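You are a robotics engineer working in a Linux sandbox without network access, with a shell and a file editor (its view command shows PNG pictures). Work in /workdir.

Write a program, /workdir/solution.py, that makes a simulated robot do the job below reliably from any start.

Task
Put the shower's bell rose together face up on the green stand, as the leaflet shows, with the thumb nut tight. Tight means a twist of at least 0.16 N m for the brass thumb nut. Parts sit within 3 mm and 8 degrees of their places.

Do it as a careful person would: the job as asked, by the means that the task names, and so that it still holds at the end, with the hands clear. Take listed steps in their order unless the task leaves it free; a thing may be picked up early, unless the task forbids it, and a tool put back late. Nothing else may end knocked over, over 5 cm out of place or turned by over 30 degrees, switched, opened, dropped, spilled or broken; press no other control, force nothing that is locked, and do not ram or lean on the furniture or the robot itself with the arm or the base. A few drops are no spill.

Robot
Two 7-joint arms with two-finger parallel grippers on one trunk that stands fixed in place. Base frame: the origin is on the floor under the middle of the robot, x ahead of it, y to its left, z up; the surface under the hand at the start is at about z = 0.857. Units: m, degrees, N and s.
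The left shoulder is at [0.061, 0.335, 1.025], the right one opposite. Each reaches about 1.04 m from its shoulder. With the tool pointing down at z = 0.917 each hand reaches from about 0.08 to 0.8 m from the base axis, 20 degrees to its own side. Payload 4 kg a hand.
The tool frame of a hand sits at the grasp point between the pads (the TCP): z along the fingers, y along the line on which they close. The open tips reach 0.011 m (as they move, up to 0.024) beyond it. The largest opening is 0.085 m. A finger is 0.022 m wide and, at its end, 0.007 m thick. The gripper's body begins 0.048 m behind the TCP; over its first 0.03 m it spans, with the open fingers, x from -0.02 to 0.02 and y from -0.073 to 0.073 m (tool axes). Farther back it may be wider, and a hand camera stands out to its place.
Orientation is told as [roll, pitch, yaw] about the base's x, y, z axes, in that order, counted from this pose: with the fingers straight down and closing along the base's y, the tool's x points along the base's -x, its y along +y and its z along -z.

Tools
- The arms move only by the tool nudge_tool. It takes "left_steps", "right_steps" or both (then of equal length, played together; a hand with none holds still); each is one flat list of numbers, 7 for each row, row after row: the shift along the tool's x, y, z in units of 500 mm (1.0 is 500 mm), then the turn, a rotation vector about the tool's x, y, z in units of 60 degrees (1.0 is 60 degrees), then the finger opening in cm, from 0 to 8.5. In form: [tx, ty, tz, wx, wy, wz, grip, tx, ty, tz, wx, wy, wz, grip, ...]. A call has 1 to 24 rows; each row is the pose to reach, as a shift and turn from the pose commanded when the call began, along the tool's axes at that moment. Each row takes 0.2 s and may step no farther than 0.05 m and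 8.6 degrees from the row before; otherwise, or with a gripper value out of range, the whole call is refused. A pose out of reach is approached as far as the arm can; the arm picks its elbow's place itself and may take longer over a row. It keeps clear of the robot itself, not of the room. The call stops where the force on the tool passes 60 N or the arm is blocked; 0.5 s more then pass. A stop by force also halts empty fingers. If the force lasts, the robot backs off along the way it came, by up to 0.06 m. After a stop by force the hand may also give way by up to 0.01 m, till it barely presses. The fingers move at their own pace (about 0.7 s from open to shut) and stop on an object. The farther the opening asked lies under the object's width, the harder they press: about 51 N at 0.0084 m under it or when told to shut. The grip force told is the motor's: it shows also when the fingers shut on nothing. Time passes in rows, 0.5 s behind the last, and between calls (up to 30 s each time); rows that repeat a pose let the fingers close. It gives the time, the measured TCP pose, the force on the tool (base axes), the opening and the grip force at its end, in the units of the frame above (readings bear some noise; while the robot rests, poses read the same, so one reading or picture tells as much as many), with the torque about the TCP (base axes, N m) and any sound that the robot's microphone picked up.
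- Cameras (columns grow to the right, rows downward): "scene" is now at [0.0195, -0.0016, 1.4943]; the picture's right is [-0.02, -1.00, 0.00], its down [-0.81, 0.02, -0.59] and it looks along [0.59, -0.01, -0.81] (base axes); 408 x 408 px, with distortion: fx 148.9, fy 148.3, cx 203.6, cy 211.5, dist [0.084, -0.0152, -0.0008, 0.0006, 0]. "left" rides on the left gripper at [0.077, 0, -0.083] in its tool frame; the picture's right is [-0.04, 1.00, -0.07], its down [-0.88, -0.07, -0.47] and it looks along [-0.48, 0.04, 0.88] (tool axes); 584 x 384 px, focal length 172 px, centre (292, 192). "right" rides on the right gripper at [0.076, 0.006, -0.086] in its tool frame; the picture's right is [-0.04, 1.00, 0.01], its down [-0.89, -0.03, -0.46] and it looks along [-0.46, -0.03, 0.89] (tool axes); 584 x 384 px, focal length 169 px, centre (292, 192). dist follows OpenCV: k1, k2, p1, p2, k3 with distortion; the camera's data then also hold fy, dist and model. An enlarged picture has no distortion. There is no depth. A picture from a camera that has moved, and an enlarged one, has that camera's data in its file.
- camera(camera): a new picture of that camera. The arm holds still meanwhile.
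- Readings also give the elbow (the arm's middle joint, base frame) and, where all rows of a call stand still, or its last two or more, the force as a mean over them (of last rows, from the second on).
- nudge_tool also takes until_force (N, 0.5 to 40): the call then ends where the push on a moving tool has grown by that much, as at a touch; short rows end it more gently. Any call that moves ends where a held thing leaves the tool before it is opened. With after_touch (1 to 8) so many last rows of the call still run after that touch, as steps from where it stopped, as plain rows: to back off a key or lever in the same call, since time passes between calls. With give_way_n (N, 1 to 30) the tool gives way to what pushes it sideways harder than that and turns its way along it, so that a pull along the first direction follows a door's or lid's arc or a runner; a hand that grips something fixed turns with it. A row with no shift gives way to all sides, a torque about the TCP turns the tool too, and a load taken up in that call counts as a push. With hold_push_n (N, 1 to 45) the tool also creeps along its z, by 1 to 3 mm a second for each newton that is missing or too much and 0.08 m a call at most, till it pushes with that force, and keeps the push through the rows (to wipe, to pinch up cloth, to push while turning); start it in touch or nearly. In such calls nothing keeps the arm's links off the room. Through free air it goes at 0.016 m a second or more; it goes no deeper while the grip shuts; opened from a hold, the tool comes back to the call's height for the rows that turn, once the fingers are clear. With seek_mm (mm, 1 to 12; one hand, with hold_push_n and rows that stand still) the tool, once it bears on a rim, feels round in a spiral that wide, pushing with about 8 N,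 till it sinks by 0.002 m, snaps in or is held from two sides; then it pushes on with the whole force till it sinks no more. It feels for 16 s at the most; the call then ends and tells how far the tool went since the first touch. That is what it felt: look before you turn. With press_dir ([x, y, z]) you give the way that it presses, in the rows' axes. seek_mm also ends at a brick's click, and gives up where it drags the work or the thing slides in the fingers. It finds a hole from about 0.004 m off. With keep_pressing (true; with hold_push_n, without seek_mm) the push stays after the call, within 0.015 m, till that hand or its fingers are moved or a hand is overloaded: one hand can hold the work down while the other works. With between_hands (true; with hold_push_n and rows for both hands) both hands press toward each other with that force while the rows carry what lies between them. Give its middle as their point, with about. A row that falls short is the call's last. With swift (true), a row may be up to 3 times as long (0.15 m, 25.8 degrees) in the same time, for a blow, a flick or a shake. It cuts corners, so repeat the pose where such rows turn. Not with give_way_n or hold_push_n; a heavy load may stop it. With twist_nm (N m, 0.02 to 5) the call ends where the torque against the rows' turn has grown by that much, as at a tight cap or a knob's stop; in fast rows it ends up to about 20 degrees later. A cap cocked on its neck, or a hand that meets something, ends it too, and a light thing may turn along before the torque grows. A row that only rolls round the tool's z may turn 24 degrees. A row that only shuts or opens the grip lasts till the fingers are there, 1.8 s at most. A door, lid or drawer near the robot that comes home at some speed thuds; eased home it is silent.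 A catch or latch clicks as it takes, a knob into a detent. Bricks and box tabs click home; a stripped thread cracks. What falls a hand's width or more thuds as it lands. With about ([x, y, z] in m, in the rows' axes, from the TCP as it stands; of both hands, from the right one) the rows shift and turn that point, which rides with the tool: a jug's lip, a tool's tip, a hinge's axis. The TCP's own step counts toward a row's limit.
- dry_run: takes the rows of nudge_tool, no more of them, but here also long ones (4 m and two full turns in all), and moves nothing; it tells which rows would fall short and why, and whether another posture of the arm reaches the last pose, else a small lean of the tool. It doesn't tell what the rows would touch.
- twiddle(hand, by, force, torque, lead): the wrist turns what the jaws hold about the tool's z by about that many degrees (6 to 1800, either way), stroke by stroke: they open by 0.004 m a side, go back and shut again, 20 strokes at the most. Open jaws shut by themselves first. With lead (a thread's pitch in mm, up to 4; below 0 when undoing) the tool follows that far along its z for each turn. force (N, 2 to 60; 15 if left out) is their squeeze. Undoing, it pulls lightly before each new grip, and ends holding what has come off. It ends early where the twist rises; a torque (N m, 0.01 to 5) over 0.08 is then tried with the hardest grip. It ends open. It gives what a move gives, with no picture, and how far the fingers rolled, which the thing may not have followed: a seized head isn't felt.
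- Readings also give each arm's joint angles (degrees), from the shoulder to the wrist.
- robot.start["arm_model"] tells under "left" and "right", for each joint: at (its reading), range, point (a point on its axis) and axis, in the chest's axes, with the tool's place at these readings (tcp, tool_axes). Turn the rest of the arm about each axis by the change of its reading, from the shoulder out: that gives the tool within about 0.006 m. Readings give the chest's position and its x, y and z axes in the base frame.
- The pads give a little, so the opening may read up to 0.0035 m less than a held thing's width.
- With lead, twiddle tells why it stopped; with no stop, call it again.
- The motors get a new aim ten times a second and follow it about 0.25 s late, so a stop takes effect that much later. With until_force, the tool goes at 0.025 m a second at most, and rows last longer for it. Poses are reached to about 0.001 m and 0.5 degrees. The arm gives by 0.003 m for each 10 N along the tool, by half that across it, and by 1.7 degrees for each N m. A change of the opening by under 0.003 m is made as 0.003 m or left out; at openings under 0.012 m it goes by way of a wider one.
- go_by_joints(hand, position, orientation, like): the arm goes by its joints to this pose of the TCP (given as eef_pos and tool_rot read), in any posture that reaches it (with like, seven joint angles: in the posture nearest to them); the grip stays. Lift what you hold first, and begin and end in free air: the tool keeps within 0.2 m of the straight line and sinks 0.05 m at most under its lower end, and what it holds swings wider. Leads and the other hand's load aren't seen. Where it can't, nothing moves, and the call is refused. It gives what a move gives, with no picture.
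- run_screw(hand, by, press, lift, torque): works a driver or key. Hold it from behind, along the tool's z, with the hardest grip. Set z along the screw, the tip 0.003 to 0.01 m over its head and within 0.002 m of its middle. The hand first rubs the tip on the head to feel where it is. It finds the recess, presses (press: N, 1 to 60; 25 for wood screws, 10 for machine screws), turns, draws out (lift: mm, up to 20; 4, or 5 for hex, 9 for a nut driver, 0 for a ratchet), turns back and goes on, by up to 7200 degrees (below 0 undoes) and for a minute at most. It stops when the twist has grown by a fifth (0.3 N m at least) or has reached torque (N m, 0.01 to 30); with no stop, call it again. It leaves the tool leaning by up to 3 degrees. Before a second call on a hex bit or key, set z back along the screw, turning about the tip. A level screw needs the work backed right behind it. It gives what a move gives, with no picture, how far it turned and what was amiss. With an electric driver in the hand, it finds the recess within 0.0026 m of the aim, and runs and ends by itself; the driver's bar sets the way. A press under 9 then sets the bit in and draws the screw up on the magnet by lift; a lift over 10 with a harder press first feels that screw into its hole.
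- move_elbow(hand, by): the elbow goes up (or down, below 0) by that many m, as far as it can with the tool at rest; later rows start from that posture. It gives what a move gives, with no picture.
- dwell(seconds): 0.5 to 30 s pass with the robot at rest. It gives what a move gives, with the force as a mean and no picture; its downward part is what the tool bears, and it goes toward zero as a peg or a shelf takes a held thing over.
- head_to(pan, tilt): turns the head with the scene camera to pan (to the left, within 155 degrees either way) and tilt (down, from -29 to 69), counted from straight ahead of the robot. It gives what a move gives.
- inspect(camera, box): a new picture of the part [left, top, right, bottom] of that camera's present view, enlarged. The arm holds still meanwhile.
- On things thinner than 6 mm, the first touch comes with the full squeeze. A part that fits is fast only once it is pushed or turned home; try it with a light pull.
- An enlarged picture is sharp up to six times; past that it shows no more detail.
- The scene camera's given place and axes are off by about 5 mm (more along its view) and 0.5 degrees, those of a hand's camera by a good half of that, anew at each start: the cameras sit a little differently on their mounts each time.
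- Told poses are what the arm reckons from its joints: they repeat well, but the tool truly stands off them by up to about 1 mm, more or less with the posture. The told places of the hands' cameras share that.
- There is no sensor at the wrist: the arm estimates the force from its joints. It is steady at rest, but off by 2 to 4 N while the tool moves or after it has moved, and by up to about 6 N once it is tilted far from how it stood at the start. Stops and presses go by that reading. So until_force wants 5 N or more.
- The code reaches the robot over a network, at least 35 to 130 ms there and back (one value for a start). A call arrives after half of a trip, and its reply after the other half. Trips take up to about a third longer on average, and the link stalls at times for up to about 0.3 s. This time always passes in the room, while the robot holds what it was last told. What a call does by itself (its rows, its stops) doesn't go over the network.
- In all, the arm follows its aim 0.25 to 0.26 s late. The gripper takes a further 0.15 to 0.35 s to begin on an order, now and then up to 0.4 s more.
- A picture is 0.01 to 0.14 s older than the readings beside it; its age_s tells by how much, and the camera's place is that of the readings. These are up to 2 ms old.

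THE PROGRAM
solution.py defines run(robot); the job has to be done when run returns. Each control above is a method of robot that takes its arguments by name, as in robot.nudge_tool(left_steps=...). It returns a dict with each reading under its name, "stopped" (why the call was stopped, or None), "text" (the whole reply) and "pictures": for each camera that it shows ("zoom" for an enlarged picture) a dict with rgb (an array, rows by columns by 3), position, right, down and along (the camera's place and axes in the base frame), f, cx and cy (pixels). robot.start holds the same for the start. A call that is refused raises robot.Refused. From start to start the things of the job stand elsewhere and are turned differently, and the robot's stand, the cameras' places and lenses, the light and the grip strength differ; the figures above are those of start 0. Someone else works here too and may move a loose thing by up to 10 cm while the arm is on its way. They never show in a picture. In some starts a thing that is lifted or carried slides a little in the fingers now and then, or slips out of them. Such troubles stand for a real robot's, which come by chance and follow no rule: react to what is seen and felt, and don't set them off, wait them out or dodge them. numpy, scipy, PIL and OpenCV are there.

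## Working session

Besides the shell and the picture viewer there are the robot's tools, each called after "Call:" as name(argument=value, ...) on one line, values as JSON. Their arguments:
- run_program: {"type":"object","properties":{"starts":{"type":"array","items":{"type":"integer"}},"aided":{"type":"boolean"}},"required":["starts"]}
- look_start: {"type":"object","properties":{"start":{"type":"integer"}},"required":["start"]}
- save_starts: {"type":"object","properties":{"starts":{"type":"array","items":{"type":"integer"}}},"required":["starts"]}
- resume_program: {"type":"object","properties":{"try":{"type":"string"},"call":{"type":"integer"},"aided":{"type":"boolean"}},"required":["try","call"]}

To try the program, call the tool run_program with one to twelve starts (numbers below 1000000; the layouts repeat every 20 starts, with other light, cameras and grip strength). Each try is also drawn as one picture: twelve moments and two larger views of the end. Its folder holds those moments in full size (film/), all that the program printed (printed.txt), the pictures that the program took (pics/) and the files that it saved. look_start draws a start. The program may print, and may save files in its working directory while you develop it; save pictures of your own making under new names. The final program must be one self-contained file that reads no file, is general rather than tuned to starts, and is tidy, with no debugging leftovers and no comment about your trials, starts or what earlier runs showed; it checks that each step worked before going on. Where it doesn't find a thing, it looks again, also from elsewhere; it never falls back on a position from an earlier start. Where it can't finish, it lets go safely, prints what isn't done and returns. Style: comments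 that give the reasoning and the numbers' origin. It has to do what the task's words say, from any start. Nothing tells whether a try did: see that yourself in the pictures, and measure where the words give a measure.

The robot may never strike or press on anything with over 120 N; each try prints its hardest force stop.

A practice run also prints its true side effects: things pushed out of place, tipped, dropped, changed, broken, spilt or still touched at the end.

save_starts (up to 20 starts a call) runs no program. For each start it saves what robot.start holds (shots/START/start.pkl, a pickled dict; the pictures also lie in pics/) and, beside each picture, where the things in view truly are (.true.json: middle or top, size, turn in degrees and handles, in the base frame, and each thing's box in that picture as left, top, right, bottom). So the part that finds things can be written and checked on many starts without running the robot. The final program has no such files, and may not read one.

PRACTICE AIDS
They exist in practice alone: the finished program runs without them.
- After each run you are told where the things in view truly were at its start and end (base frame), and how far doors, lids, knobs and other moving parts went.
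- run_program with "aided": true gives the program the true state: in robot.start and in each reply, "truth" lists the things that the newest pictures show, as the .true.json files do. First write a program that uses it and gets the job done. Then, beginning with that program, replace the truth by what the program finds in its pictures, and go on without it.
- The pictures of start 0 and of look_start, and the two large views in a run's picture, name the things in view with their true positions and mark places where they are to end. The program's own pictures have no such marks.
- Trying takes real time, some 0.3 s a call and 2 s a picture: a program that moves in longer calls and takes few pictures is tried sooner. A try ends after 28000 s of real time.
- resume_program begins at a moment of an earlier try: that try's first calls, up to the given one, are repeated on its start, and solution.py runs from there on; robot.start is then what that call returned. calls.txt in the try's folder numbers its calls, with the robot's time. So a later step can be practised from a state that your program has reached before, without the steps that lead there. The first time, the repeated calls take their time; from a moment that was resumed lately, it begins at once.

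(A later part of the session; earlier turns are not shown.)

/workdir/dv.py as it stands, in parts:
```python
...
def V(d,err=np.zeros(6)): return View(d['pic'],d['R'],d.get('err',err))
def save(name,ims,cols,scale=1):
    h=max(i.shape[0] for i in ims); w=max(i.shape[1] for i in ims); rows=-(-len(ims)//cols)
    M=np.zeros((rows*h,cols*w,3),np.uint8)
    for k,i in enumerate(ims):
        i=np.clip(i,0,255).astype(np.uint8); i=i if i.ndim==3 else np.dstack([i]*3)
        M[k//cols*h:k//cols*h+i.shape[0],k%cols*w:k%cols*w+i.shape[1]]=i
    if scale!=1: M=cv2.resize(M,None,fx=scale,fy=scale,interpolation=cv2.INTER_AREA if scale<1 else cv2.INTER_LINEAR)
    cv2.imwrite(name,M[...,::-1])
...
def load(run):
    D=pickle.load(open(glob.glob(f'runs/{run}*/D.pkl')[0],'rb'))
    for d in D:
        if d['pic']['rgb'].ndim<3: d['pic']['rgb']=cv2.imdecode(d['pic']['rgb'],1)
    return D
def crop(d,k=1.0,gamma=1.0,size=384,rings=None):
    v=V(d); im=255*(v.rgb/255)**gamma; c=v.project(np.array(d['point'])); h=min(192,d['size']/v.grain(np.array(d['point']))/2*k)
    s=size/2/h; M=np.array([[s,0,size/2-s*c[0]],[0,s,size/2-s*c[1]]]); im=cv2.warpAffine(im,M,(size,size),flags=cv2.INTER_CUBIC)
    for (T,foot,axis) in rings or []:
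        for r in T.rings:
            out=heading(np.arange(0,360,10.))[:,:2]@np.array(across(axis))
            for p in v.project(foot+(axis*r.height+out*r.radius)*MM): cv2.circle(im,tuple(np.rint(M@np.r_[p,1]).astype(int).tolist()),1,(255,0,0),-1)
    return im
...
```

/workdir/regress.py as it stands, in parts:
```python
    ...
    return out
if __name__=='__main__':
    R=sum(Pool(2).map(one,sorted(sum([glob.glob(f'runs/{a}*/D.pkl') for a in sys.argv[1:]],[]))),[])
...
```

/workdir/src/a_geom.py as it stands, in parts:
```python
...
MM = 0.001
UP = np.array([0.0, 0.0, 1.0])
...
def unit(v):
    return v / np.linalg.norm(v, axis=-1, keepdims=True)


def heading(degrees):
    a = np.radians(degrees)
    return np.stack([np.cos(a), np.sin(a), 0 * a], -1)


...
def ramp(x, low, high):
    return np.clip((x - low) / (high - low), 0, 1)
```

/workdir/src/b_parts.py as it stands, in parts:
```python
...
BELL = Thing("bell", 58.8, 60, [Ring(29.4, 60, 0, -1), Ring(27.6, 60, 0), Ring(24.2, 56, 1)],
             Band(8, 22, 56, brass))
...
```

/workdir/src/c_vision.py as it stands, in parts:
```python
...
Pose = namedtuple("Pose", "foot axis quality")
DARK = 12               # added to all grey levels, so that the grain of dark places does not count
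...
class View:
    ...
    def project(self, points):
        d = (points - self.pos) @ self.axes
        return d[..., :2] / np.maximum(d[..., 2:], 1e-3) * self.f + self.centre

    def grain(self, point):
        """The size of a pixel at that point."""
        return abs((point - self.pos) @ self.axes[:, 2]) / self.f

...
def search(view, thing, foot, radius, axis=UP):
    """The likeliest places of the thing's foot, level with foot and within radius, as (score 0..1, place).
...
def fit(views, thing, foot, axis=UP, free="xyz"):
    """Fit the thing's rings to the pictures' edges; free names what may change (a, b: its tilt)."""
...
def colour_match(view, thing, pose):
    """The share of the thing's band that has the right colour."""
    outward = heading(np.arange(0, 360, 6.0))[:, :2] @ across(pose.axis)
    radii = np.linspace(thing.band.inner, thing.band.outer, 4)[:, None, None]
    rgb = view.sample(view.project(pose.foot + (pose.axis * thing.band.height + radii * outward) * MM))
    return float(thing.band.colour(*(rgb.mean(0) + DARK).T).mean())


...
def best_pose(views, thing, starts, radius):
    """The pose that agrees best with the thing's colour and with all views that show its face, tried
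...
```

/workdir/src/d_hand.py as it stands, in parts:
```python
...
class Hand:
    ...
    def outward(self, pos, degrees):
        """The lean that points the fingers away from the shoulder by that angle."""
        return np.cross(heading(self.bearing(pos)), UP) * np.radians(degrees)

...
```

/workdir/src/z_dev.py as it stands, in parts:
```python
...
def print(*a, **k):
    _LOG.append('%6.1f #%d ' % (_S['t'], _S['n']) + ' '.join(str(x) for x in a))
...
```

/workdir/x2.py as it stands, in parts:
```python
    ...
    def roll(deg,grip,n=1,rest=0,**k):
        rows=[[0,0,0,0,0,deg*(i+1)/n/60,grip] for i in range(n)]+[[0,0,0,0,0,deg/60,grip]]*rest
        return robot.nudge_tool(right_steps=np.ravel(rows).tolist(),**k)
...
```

```bash
cd /workdir; for s in 75 60 61 62; do echo == $s; sed -n '/TEST DROP/,$p' runs/035_start$s/log.txt | grep -v '>>' | cut -c1-210 | head -22; done
```

```text
== 75
  90.8 #60 The bell: TEST DROP k=0.66.
  93.2 #62 << let_go bell None gap 0.0  
  98.4 #65 << overview  v19 gap 85.2  
  98.4 #65       newcomers ['[ 350.5 -113.7  898.9]', '[352.  -64.2 898.9]', '[767.5  81.3 898.9]', '[719.5  69.3 898.9]', '[ 322.  -154.2  898.9]', '[ 379.  -154.2  898.9]']
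 104.5 #70       rec v21 bell Pose([ 348.4 -108.7  869. ] ax[0.8 0.1] q0.90) TRUE [349, -109] z[869, 949] yaw-89 tilt0 
 104.5 #70 << find bell Pose([ 348.4 -108.7  869. ] ax[0.8 0.1] q0.90) gap 85.2  
 104.5 #70 << choose_grasp bell [-115,[ 0. -0.  0.]] gap 85.2  
 108.6 #73       search v22 bell r 5 [(0.83, '[ 349.1 -108.7  869. ]'), (0.72, '[ 349.1 -107.3  869. ]')]
 108.6 #73       rec v22 bell Pose([ 349.  -108.2  869.4] ax[ 0.1 -0.2] q0.95) TRUE [349, -109] z[869, 949] yaw-89 tilt0
 115.7 #78       search v23 bell r 10 [(0.7, '[ 349.1 -107.8  894.6]'), (0.49, '[ 349.1 -104.9  894.6]')]
 115.7 #78       rec v23 bell Pose([ 348.8 -108.   894.3] ax[-0.  -0.1] q0.90) TRUE [349, -108] z[894, 974] yaw-90 tilt0
 115.7 #78 << measure_held bell False gap 58.4 Pose([-0.3  0.1 67.2] ax[ 0.  -0.3] q0.90) z-1.00 
 115.7 #78 << pick bell None gap 58.4  
 119.3 #81       search v24 stand r 12 [(0.77, '[ 342.6 -211.2  894.9]'), (0.46, '[ 344.8 -213.4  894.9]')]
 119.3 #81       rec v24 stand Pose([ 342.7 -211.3  894.6] ax[0. 0.] q1.00) TRUE [343, -211] z[863, 895] yaw165 tilt0
 119.3 #81 << carry  None gap 58.4  
 124.4 #87       search v25 bell r 10 [(0.67, '[ 343.3 -211.1  901.3]'), (0.48, '[ 344.7 -208.8  901.3]')]
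 124.4 #87       rec v25 bell Pose([ 343.4 -211.1  901.5] ax[ 0.  -0.1] q0.89) TRUE [343, -211] z[901, 981] yaw-65 tilt0
 124.4 #87 << measure_held bell True gap 58.4 Pose([-0.6  0.3 67.1] ax[ 0.  -0.3] q0.91) z-1.00 
 154.7 #113       search v26 bell r 10 [(0.65, '[ 343.  -210.5  883. ]'), (0.47, '[ 343.  -207.6  883. ]')]
 154.7 #113       rec v26 bell Pose([ 342.7 -210.8  883.2] ax[0.2 0. ] q0.90) TRUE [343, -211] z[883, 963] yaw-77 tilt0
 154.7 #113 << measure_held bell True gap 58.4 Pose([-0.5  0.3 66.7] ax[ 0.  -0.3] q0.84) z-1.00 
== 60
  81.8 #59 The bell: TEST DROP k=0.24.
  84.1 #61 << let_go bell None gap 0.0  
  89.3 #64 << overview  v19 gap 84.8  
  89.3 #64       newcomers ['[ 645.5 -413.4  893.1]', '[456.5 -69.9 893.1]', '[ 618.5 -371.4  893.1]', '[ 594.5 -326.4  893.1]', '[ 657.5 -461.4  893.1]', '[ 675.5 -302.4  893.1]']
  95.6 #69       rec v21 bell None TRUE [463, -82] z[836, 932] yaw173 tilt76 
 116.9 #79       side [22, 23, 24, 25, 26] bell None TRUE [463, -82] z[836, 932] yaw173 tilt76
 116.9 #79 << examine_on_side bell None gap 84.8  
 154.9 #84       rec v28 bell None TRUE [463, -82] z[836, 932] yaw173 tilt76 
 166.2 #88       side [29, 30] bell None TRUE [463, -82] z[836, 932] yaw173 tilt76
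 166.2 #88 << examine_on_side bell None gap 84.8  
 183.6 #92       rec v32 bell None TRUE [463, -82] z[836, 932] yaw173 tilt76 
 196.0 #97       side [33, 34] bell None TRUE [463, -82] z[836, 932] yaw173 tilt76
 196.0 #97 << examine_on_side bell None gap 84.8  
 214.3 #101       rec v36 bell None TRUE [463, -82] z[836, 932] yaw173 tilt76 
 222.3 #103       side [37] bell None TRUE [463, -82] z[836, 932] yaw173 tilt76
 222.3 #103 << examine_on_side bell None gap 84.8  
 232.9 #107       rec v39 bell None TRUE [463, -82] z[836, 932] yaw173 tilt76 
 232.9 #107       side [] bell None TRUE [463, -82] z[836, 932] yaw173 tilt76
 232.9 #107 << examine_on_side bell None gap 84.8  
 242.7 #111       rec v41 bell None TRUE [463, -82] z[836, 932] yaw173 tilt76 
 242.7 #111       side [] bell None TRUE [463, -82] z[836, 932] yaw173 tilt76
 242.7 #111 << examine_on_side bell None gap 84.8  
== 61
  90.6 #60 The bell: TEST DROP k=0.96.
  93.0 #62 << let_go bell None gap 0.0  
  98.3 #65 << overview  v19 gap 85.1  
  98.3 #65       newcomers ['[310.8 -29.5 901.6]', '[355.8  -8.5 901.6]', '[ 660.3 -440.5  901.6]', '[262.8 -41.5 901.6]', '[778.8 170.  901.6]', '[ 694.8 -493.   901.6]']
 104.6 #70       rec v21 bell None TRUE [304, -39] z[848, 945] yaw111 tilt72 
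 125.8 #80       side [22, 23, 24, 25, 26] bell None TRUE [304, -39] z[848, 945] yaw111 tilt72
 125.8 #80 << examine_on_side bell None gap 85.1  
 163.8 #85       rec v28 bell None TRUE [304, -39] z[848, 945] yaw111 tilt72 
 185.7 #95       side [29, 30, 31, 32, 33] bell None TRUE [304, -39] z[848, 945] yaw111 tilt72
 185.7 #95 << examine_on_side bell None gap 85.1  
 223.7 #100       rec v35 bell None TRUE [304, -39] z[848, 945] yaw111 tilt72 
 245.8 #110       side [36, 37, 38, 39, 40] bell None TRUE [304, -39] z[848, 945] yaw111 tilt72
 245.8 #110 << examine_on_side bell None gap 85.1  
 281.8 #111 !! nudge_tool  ['stopped in row 22 (right hand): the force on the tool passed its limit at 63 N (the readings are from after the stop); the commanded pose is now the measured one'] [0.6189, -0.4319,
 284.1 #113 !! nudge_tool  ['stopped in row 6 (right hand): the force on the tool passed its limit at 62 N (the readings are from after the stop); the commanded pose is now the measured one'] [0.6444, -0.4475, 
 284.1 #114       rec v42 bell None TRUE [304, -39] z[848, 945] yaw111 tilt72 
 284.1 #114       side [] bell None TRUE [304, -39] z[848, 945] yaw111 tilt72
 284.1 #114 << examine_on_side bell None gap 81.2  
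 296.8 #119       rec v44 bell None TRUE [304, -39] z[848, 945] yaw111 tilt72 
 313.2 #125 !! nudge_tool  ['right hand out of reach, approached as far as the arm can: row 4 (row 4: joint 4 at its end (1 is at the shoulder); short by 0.005 m and 3.0 degrees)'] [0.7776, 0.2104, 1.0027]
 321.3 #131       side [45, 46, 47, 48, 49] bell None TRUE [304, -39] z[848, 945] yaw111 tilt72
 321.3 #131 << examine_on_side bell None gap 85.1  
== 62
  92.8 #63 The bell: TEST DROP k=0.68.
  95.2 #65 << let_go bell None gap 0.0  
 100.6 #68 << overview  v19 gap 85.3  
 100.6 #68       newcomers ['[ 499.7 -164.6  901.5]', '[ 495.2 -115.1  901.5]', '[ 571.7 -394.1  901.5]', '[ 549.2 -166.1  901.5]', '[ 589.7 -440.6  901.5]', '[ 558.2 -346.1  901.5]']
 106.8 #73       rec v21 bell None TRUE [523, -161] z[849, 932] yaw-47 tilt69 
 127.2 #83       side [22, 23, 24, 25, 26] bell None TRUE [523, -161] z[849, 932] yaw-47 tilt69
 127.2 #83 << examine_on_side bell None gap 85.3  
 165.9 #88       rec v28 bell None TRUE [523, -161] z[849, 932] yaw-47 tilt69 
 186.9 #98       side [29, 30, 31, 32, 33] bell None TRUE [523, -161] z[849, 932] yaw-47 tilt69
 186.9 #98 << examine_on_side bell None gap 85.3  
 225.4 #103       rec v35 bell None TRUE [523, -161] z[849, 932] yaw-47 tilt69 
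 246.0 #113       side [36, 37, 38, 39, 40] bell None TRUE [523, -161] z[849, 932] yaw-47 tilt69
 246.0 #113 << examine_on_side bell None gap 85.3  
 284.9 #118       rec v42 bell None TRUE [523, -161] z[849, 932] yaw-47 tilt69 
 296.5 #122       side [43, 44] bell None TRUE [523, -161] z[849, 932] yaw-47 tilt69
 296.5 #122 << examine_on_side bell None gap 85.3  
 314.2 #126       rec v46 bell None TRUE [523, -161] z[849, 932] yaw-47 tilt69 
 325.2 #130       side [47, 48] bell None TRUE [523, -161] z[849, 932] yaw-47 tilt69
 325.2 #130 << examine_on_side bell None gap 85.3  
 344.5 #134       rec v50 bell None TRUE [523, -161] z[849, 932] yaw-47 tilt69 
 344.5 #134       side [] bell None TRUE [523, -161] z[849, 932] yaw-47 tilt69
 344.5 #134 << examine_on_side bell None gap 85.3  
```

```bash
cd /workdir; python3 -c "
from dv import *
ims=[]
for s in (60,61,62):
    D=load('035_start%d'%s); ims+=[crop(D[i],1.15,size=300) for i in range(22,27)]
save('pics/m.png',ims,5)
"
```

```text
(no output)
```

View /workdir/pics/m.png

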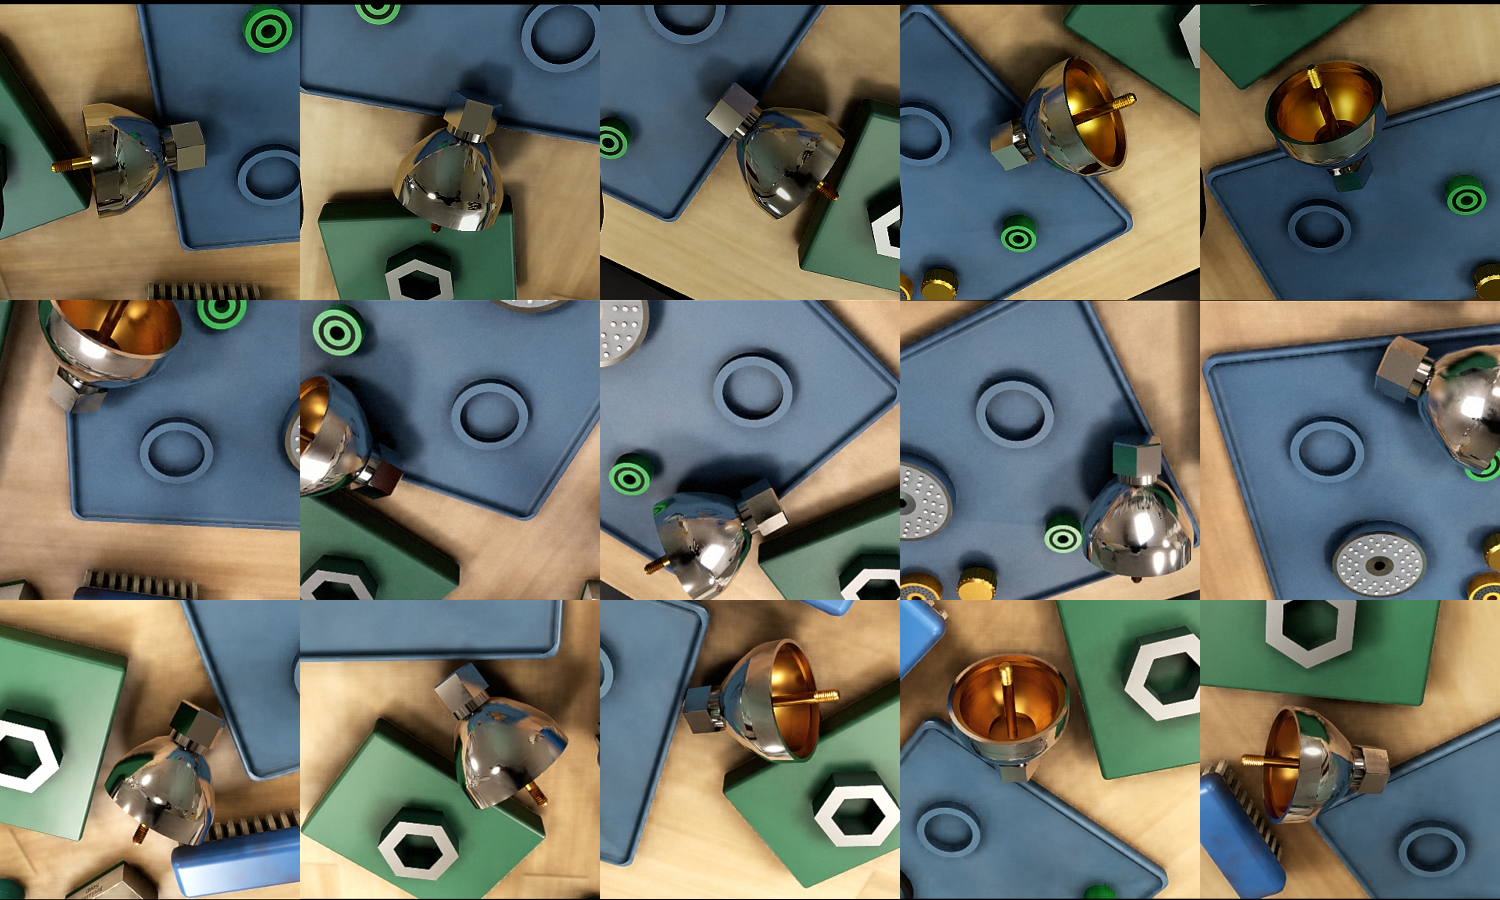

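```bash
cd /workdir; cat > t6.py <<'EOF'
from dv import *
def sh(p): return None if p is None else ((p.foot/MM).round(1),p.axis.round(2),round(float(p.quality),2))
ims=[]
for s,ii in ((60,range(22,27)),(61,range(29,34)),(62,range(22,27))):
    D=load('035_start%d'%s); vs=[V(D[i]) for i in ii]; T=BELL; ground=np.array(D[ii[0]]['point'])-UP*T.width/2*MM
    slopes = np.tan(np.radians((15, 5,25)))
    R=[]; t=time.time()
    for sl in slopes:
      for a in range(0,360,12):
        ax=unit(heading(a)+UP*sl); top=ground+(ax*[1,1,0]*T.height/3+UP*T.width/2)*MM
        for k,v in enumerate(vs):
            if unit(v.pos-top)@ax>0.3:
                sc,pl=search(v,T,top-ax*T.height*MM,0.025,ax)[0]; R.append((sc,k,a,pl,ax))
    R.sort(key=lambda r:-r[0]); print(s,ground,time.time()-t)
    for n,(sc,k,a,pl,ax) in enumerate(R[:6]):
        p=fit([vs[k]],T,pl,ax,'xyzab'); p2=fit([vs[k]],T,p.foot,p.axis,'xyzab'); print(round(sc,2),k,a,ax.round(2),sh(p),sh(p2),round(colour_match(vs[k],T,p),2))
        if n<3: ims.append(crop(D[ii[k]],0.8,size=450,rings=[(T,p2.foot,p2.axis)]))
save('pics/m.png',ims,3)
EOF
python3 t6.py
```

```text
60 [ 0.4565 -0.0699  0.8601] 7.363966464996338
0.48 4 276 [ 0.1  -0.96  0.26] (array([455.4, -41.2, 869.4]), array([ 0.1 , -0.96,  0.27]), 0.29) (array([457.3, -40.3, 866.7]), array([ 0.07, -0.96,  0.27]), 0.32) 1.0
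0.47 4 264 [-0.1  -0.96  0.26] (array([476.2, -43.8, 879.4]), array([-0.15, -0.97,  0.21]), 0.26) (array([476.9, -44.9, 882.7]), array([-0.17, -0.97,  0.19]), 0.24) 1.0
0.45 4 288 [ 0.28 -0.86  0.42] (array([439.8, -53.6, 872.4]), array([ 0.27, -0.89,  0.36]), 0.26) (array([439.6, -53.9, 873.2]), array([ 0.27, -0.89,  0.36]), 0.26) 1.0
0.43 4 276 [ 0.09 -0.9   0.42] (array([451.5, -50.5, 876.3]), array([ 0.11, -0.94,  0.32]), 0.29) (array([451.8, -50.5, 877.8]), array([ 0.1 , -0.95,  0.31]), 0.29) 1.0
0.43 3 264 [-0.1  -0.96  0.26] (array([472.3, -43.8, 868.6]), array([-0.1 , -0.96,  0.28]), 0.16) (array([471.6, -43.4, 865.8]), array([-0.1 , -0.95,  0.28]), 0.17) 1.0
0.43 4 276 [ 0.1  -0.99  0.09] (array([457. , -37. , 881.3]), array([ 0.08, -0.99,  0.11]), 0.18) (array([457.1, -37.4, 882.1]), array([ 0.08, -0.99,  0.11]), 0.16) 1.0
61 [ 0.3108 -0.0295  0.8686] 6.085601568222046
0.53 0 156 [-0.83  0.37  0.42] (array([342.9, -54.1, 870.8]), array([-0.84,  0.34,  0.43]), 0.25) (array([343.3, -53.3, 869.9]), array([-0.84,  0.32,  0.44]), 0.24) 0.98
0.52 0 168 [-0.89  0.19  0.42] (array([343.3, -48.3, 873.7]), array([-0.87,  0.24,  0.43]), 0.24) (array([342.5, -49.4, 876.2]), array([-0.87,  0.26,  0.41]), 0.27) 0.99
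0.47 0 168 [-0.94  0.2   0.26] (array([349.3, -47. , 883.8]), array([-0.94,  0.23,  0.24]), 0.16) (array([348.7, -48.4, 884.8]), array([-0.94,  0.26,  0.23]), 0.29) 1.0
0.45 0 180 [-0.91  0.    0.42] (array([347.7, -24.4, 870.6]), array([-0.9 , -0.1 ,  0.43]), 0.27) (array([347.4, -24. , 871.3]), array([-0.9 , -0.1 ,  0.43]), 0.25) 0.99
0.45 0 156 [-0.88  0.39  0.26] (array([347.2, -58.8, 882.7]), array([-0.88,  0.39,  0.26]), 0.18) (array([346.8, -58.9, 883.2]), array([-0.88,  0.39,  0.26]), 0.2) 0.99
0.44 1 168 [-0.94  0.2   0.26] (array([346.1, -46.2, 885.3]), array([-0.95,  0.18,  0.25]), 0.23) (array([346.5, -47.8, 881.4]), array([-0.95,  0.18,  0.27]), 0.25) 0.99
62 [ 0.4997 -0.1646  0.8685] 5.6047234535217285
0.57 3 312 [ 0.65 -0.72  0.26] (array([ 496.7, -129.1,  885.9]), array([ 0.64, -0.73,  0.25]), 0.32) (array([ 497.8, -129.4,  888.4]), array([ 0.63, -0.74,  0.24]), 0.32) 1.0
0.54 3 324 [ 0.78 -0.57  0.26] (array([ 487.6, -135.8,  883.8]), array([ 0.76, -0.6 ,  0.24]), 0.23) (array([ 489.6, -134.7,  885.1]), array([ 0.74, -0.63,  0.24]), 0.26) 1.0
0.44 3 312 [ 0.61 -0.67  0.42] (array([ 498.6, -133.3,  876.1]), array([ 0.62, -0.69,  0.39]), 0.56) (array([ 498.6, -133.3,  876.1]), array([ 0.62, -0.69,  0.39]), 0.56) 1.0
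0.41 3 324 [ 0.73 -0.53  0.42] (array([ 494.8, -135.4,  872.7]), array([ 0.67, -0.62,  0.41]), 0.39) (array([ 494.9, -134.4,  871.8]), array([ 0.66, -0.64,  0.4 ]), 0.42) 1.0
0.41 3 336 [ 0.88 -0.39  0.26] (array([ 477.1, -152. ,  883.2]), array([ 0.89, -0.39,  0.24]), 0.22) (array([ 477.1, -152. ,  883.2]), array([ 0.89, -0.39,  0.24]), 0.22) 1.0
0.4 2 312 [ 0.65 -0.72  0.26] (array([ 497.3, -129.2,  887.1]), array([ 0.64, -0.73,  0.24]), 0.19) (array([ 497.4, -129.1,  887.4]), array([ 0.64, -0.73,  0.24]), 0.19) 1.0
```

View /workdir/pics/m.png

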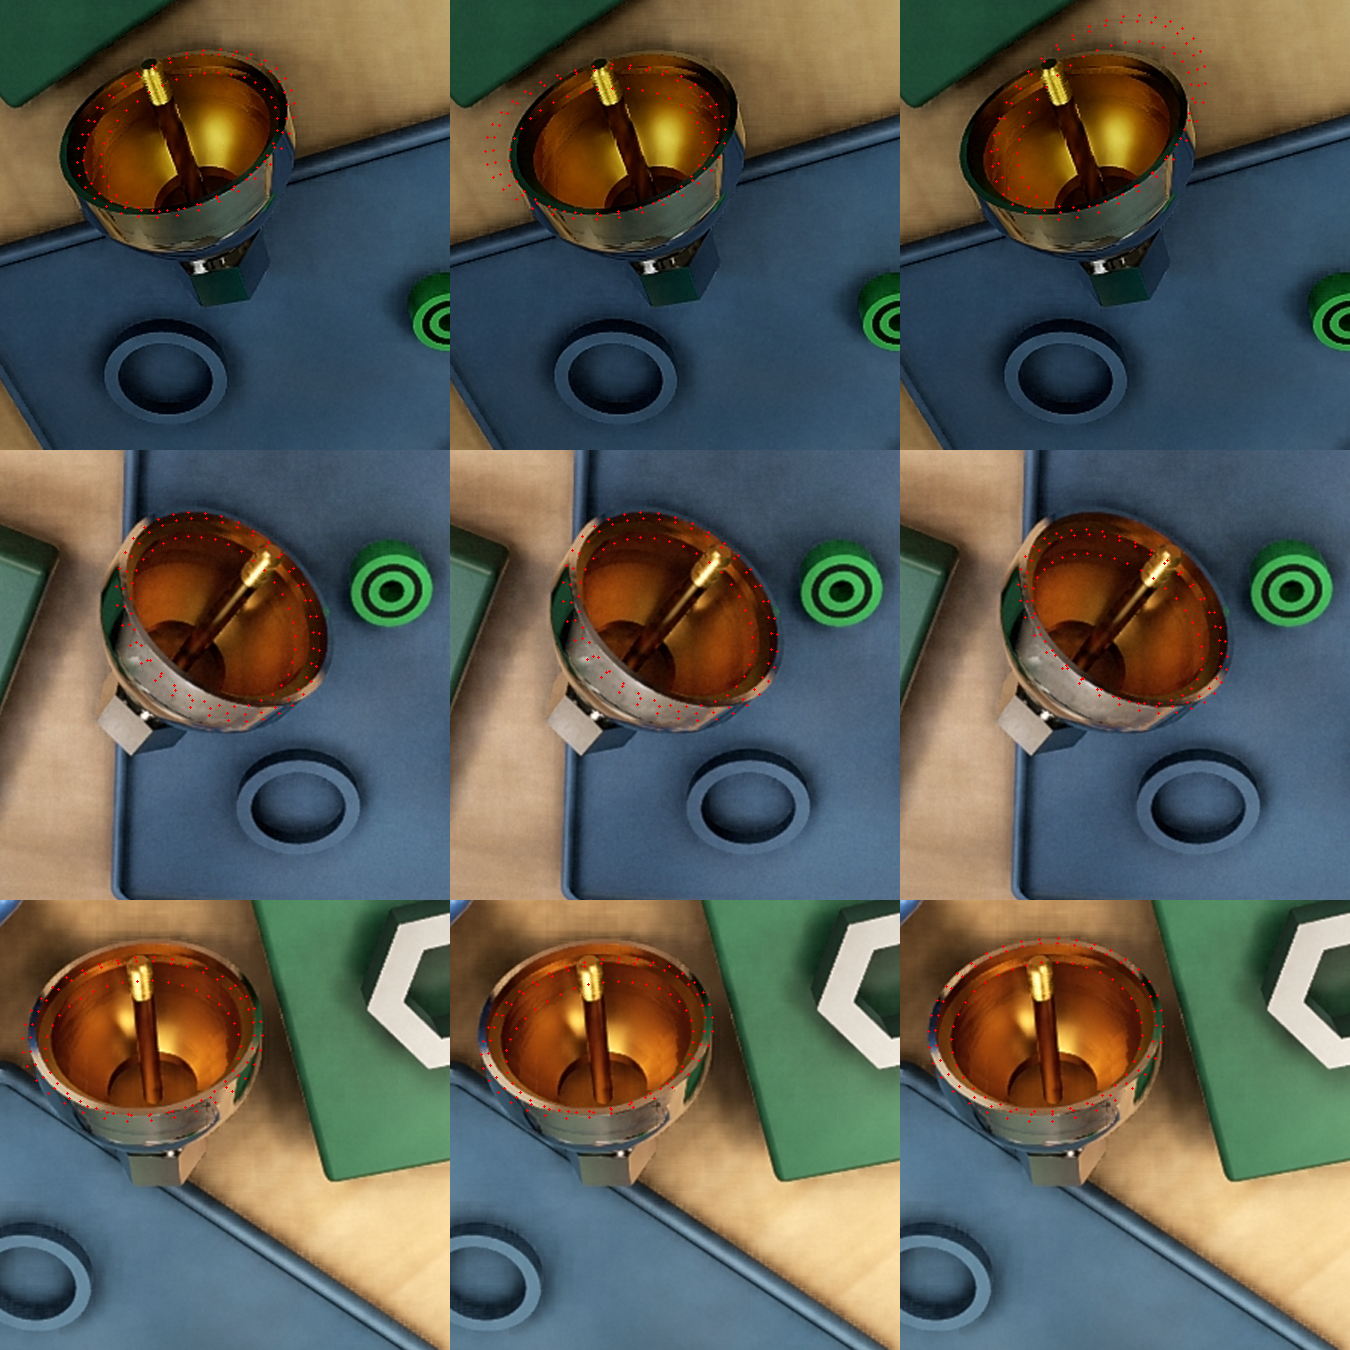

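```bash
cd /workdir; cat > t6.py <<'EOF'
from dv import *
def sh(p): return None if p is None else ((p.foot/MM).round(1),p.axis.round(2),round(float(p.quality),2))

def sift(views, thing, ground, radius, tilts, seed=0, N=20000):
    """A rough pose: of many random poses the best are kept and varied, on edges that are blurred less each time."""
    fields = []
    for view in views:
        du, dv = np.gradient(cv2.GaussianBlur(np.log(view.rgb + DARK), (0, 0), 0.8), axis=(1, 0))
        size = (du * du + dv * dv).mean(2) + 0.03 ** 2
        fields.append(np.dstack([(du * du - dv * dv).mean(2) / size, 2 * (du * dv).mean(2) / size,
                                 thing.band.colour(*(view.rgb + DARK).transpose(2, 0, 1))]))
    r, rng = thing.width / 2 * MM, np.random.default_rng(seed)
    circle = heading(np.arange(0, 360, 15))[:, :2]
    tilt = np.radians(rng.uniform(*tilts, (N, 1)))
    axes = heading(rng.uniform(0, 360, N)) * np.sin(tilt) + UP * np.cos(tilt)
    tops = ground + axes * [0.4, 0.4, 0.5] * thing.height * MM + UP * r * np.sin(tilt) + rng.uniform([-radius, -radius, -8 * MM], [radius, radius, 12 * MM], (N, 3))
    for blur in r * np.geomspace(0.1, 0.01, 12):
        first = unit(np.cross(axes, UP)); outward = circle @ np.stack([first, np.cross(axes, first)], 1)
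        total, weights = np.zeros(len(tops)), np.full(len(tops), 0.3)
        for view, field in zip(views, fields):
            weight = ramp((unit(view.pos - tops) * axes).sum(1), 0.1, 0.4); k = weight > 0
            if not k.any(): continue
            f = cv2.GaussianBlur(field, (0, 0), blur / view.grain(ground))
            def at(radius, height):
                px = view.project(tops[k, None] + (axes[k, None] * (height - thing.height) + outward[k] * radius) * MM).astype(np.float32)
                return px, cv2.remap(f, px[..., 0], px[..., 1], cv2.INTER_LINEAR)
            s = 0
            for ring in thing.rings:
                px, v = at(ring.radius, ring.height)
                t = unit(np.roll(px, 1, 1) - np.roll(px, -1, 1))
                s += (v[..., 0] * (t[..., 1] ** 2 - t[..., 0] ** 2) - 2 * v[..., 1] * t[..., 0] * t[..., 1]).mean(1)
            s *= 0.3 + 0.7 * at((thing.band.inner + thing.band.outer) / 2, thing.band.height)[1][..., 2].mean(1)
            total[k] += s * weight[k] / len(thing.rings); weights += weight
        order = np.argsort(-total / weights); best = order[0]; res = tops[best] - axes[best] * thing.height * MM, axes[best], (total / weights)[best]
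        keep = np.repeat(order[:len(order) // 25], 20)
        tops = tops[keep] + rng.normal(0, blur * 0.7, (len(keep), 3)); axes = unit(axes[keep] + rng.normal(0, blur / r, (len(keep), 3)))
    return res
if __name__=='__main__':
  ims=[]
  for s,ii in ((60,range(22,27)),(61,range(29,34)),(62,range(22,27)),(62,range(36,41))):
    D=load('035_start%d'%s); vs=[V(D[i]) for i in ii]; T=BELL; ground=np.array(D[ii[0]]['point'])-UP*T.width/2*MM
    T=T._replace(rings=[r._replace(side=0) for r in T.rings if r.height>=T.height])
    for seed in range(3):
        t=time.time(); foot,ax,sc=sift(vs,T,ground,0.03,(55,100),seed); dt=time.time()-t
        p=best_pose(vs,T,[(foot,ax)],2*MM)
        print(s,round(dt,1),round(sc,2),sh(Pose(foot,ax,0)),sh(p))
    ks=np.argsort([-(v.pos-foot)@ax for v in vs])[:2]
    ims+=[crop(D[ii[k]],0.8,size=380,rings=[(T,foot,ax)]) for k in ks]
  save('pics/m.png',ims,4)
EOF
python3 t6.py
```

```text
60 1.4 0.7 (array([462.6, -43.3, 874.2]), array([ 0.01, -0.97,  0.24]), 0.0) (array([462.9, -43.4, 873.6]), array([ 0.01, -0.97,  0.25]), 0.75)
60 1.3 0.7 (array([462.9, -43.3, 874.2]), array([ 0.01, -0.97,  0.24]), 0.0) (array([462.9, -43.4, 873.6]), array([ 0.01, -0.97,  0.25]), 0.75)
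60 1.2 0.7 (array([463. , -43.2, 874.4]), array([ 0.  , -0.97,  0.24]), 0.0) (array([462.9, -43.4, 873.6]), array([ 0.01, -0.97,  0.25]), 0.75)
61 1.3 0.69 (array([340.6, -49.7, 884.9]), array([-0.91,  0.27,  0.3 ]), 0.0) (array([340.2, -49.7, 884.2]), array([-0.91,  0.27,  0.31]), 0.78)
61 1.3 0.69 (array([340.6, -49.5, 884.9]), array([-0.91,  0.27,  0.3 ]), 0.0) (array([340.2, -49.6, 884.2]), array([-0.91,  0.27,  0.31]), 0.78)
61 1.4 0.69 (array([340.3, -49.7, 884.9]), array([-0.91,  0.27,  0.31]), 0.0) (array([340.2, -49.7, 884.2]), array([-0.91,  0.27,  0.31]), 0.77)
62 1.5 0.69 (array([ 497.9, -132.5,  876.8]), array([ 0.63, -0.69,  0.35]), 0.0) (array([ 497.8, -132.9,  876.6]), array([ 0.63, -0.69,  0.35]), 0.63)
62 1.4 0.7 (array([ 497.9, -132.7,  876.6]), array([ 0.63, -0.69,  0.35]), 0.0) (array([ 497.8, -132.9,  876.6]), array([ 0.63, -0.69,  0.35]), 0.63)
62 1.4 0.7 (array([ 497.8, -132.8,  876.5]), array([ 0.63, -0.69,  0.35]), 0.0) (array([ 497.8, -132.9,  876.6]), array([ 0.63, -0.69,  0.35]), 0.63)
62 1.5 0.69 (array([ 497.2, -133.1,  876.4]), array([ 0.64, -0.68,  0.35]), 0.0) (array([ 497.8, -133. ,  876.2]), array([ 0.63, -0.69,  0.36]), 0.72)
62 1.7 0.7 (array([ 497.3, -132.9,  876.6]), array([ 0.64, -0.69,  0.35]), 0.0) (array([ 497.8, -132.9,  876.2]), array([ 0.63, -0.69,  0.36]), 0.72)
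62 1.8 0.69 (array([ 497.5, -132.7,  876.6]), array([ 0.64, -0.69,  0.35]), 0.0) (array([ 497.8, -132.9,  876.2]), array([ 0.63, -0.69,  0.36]), 0.72)
```

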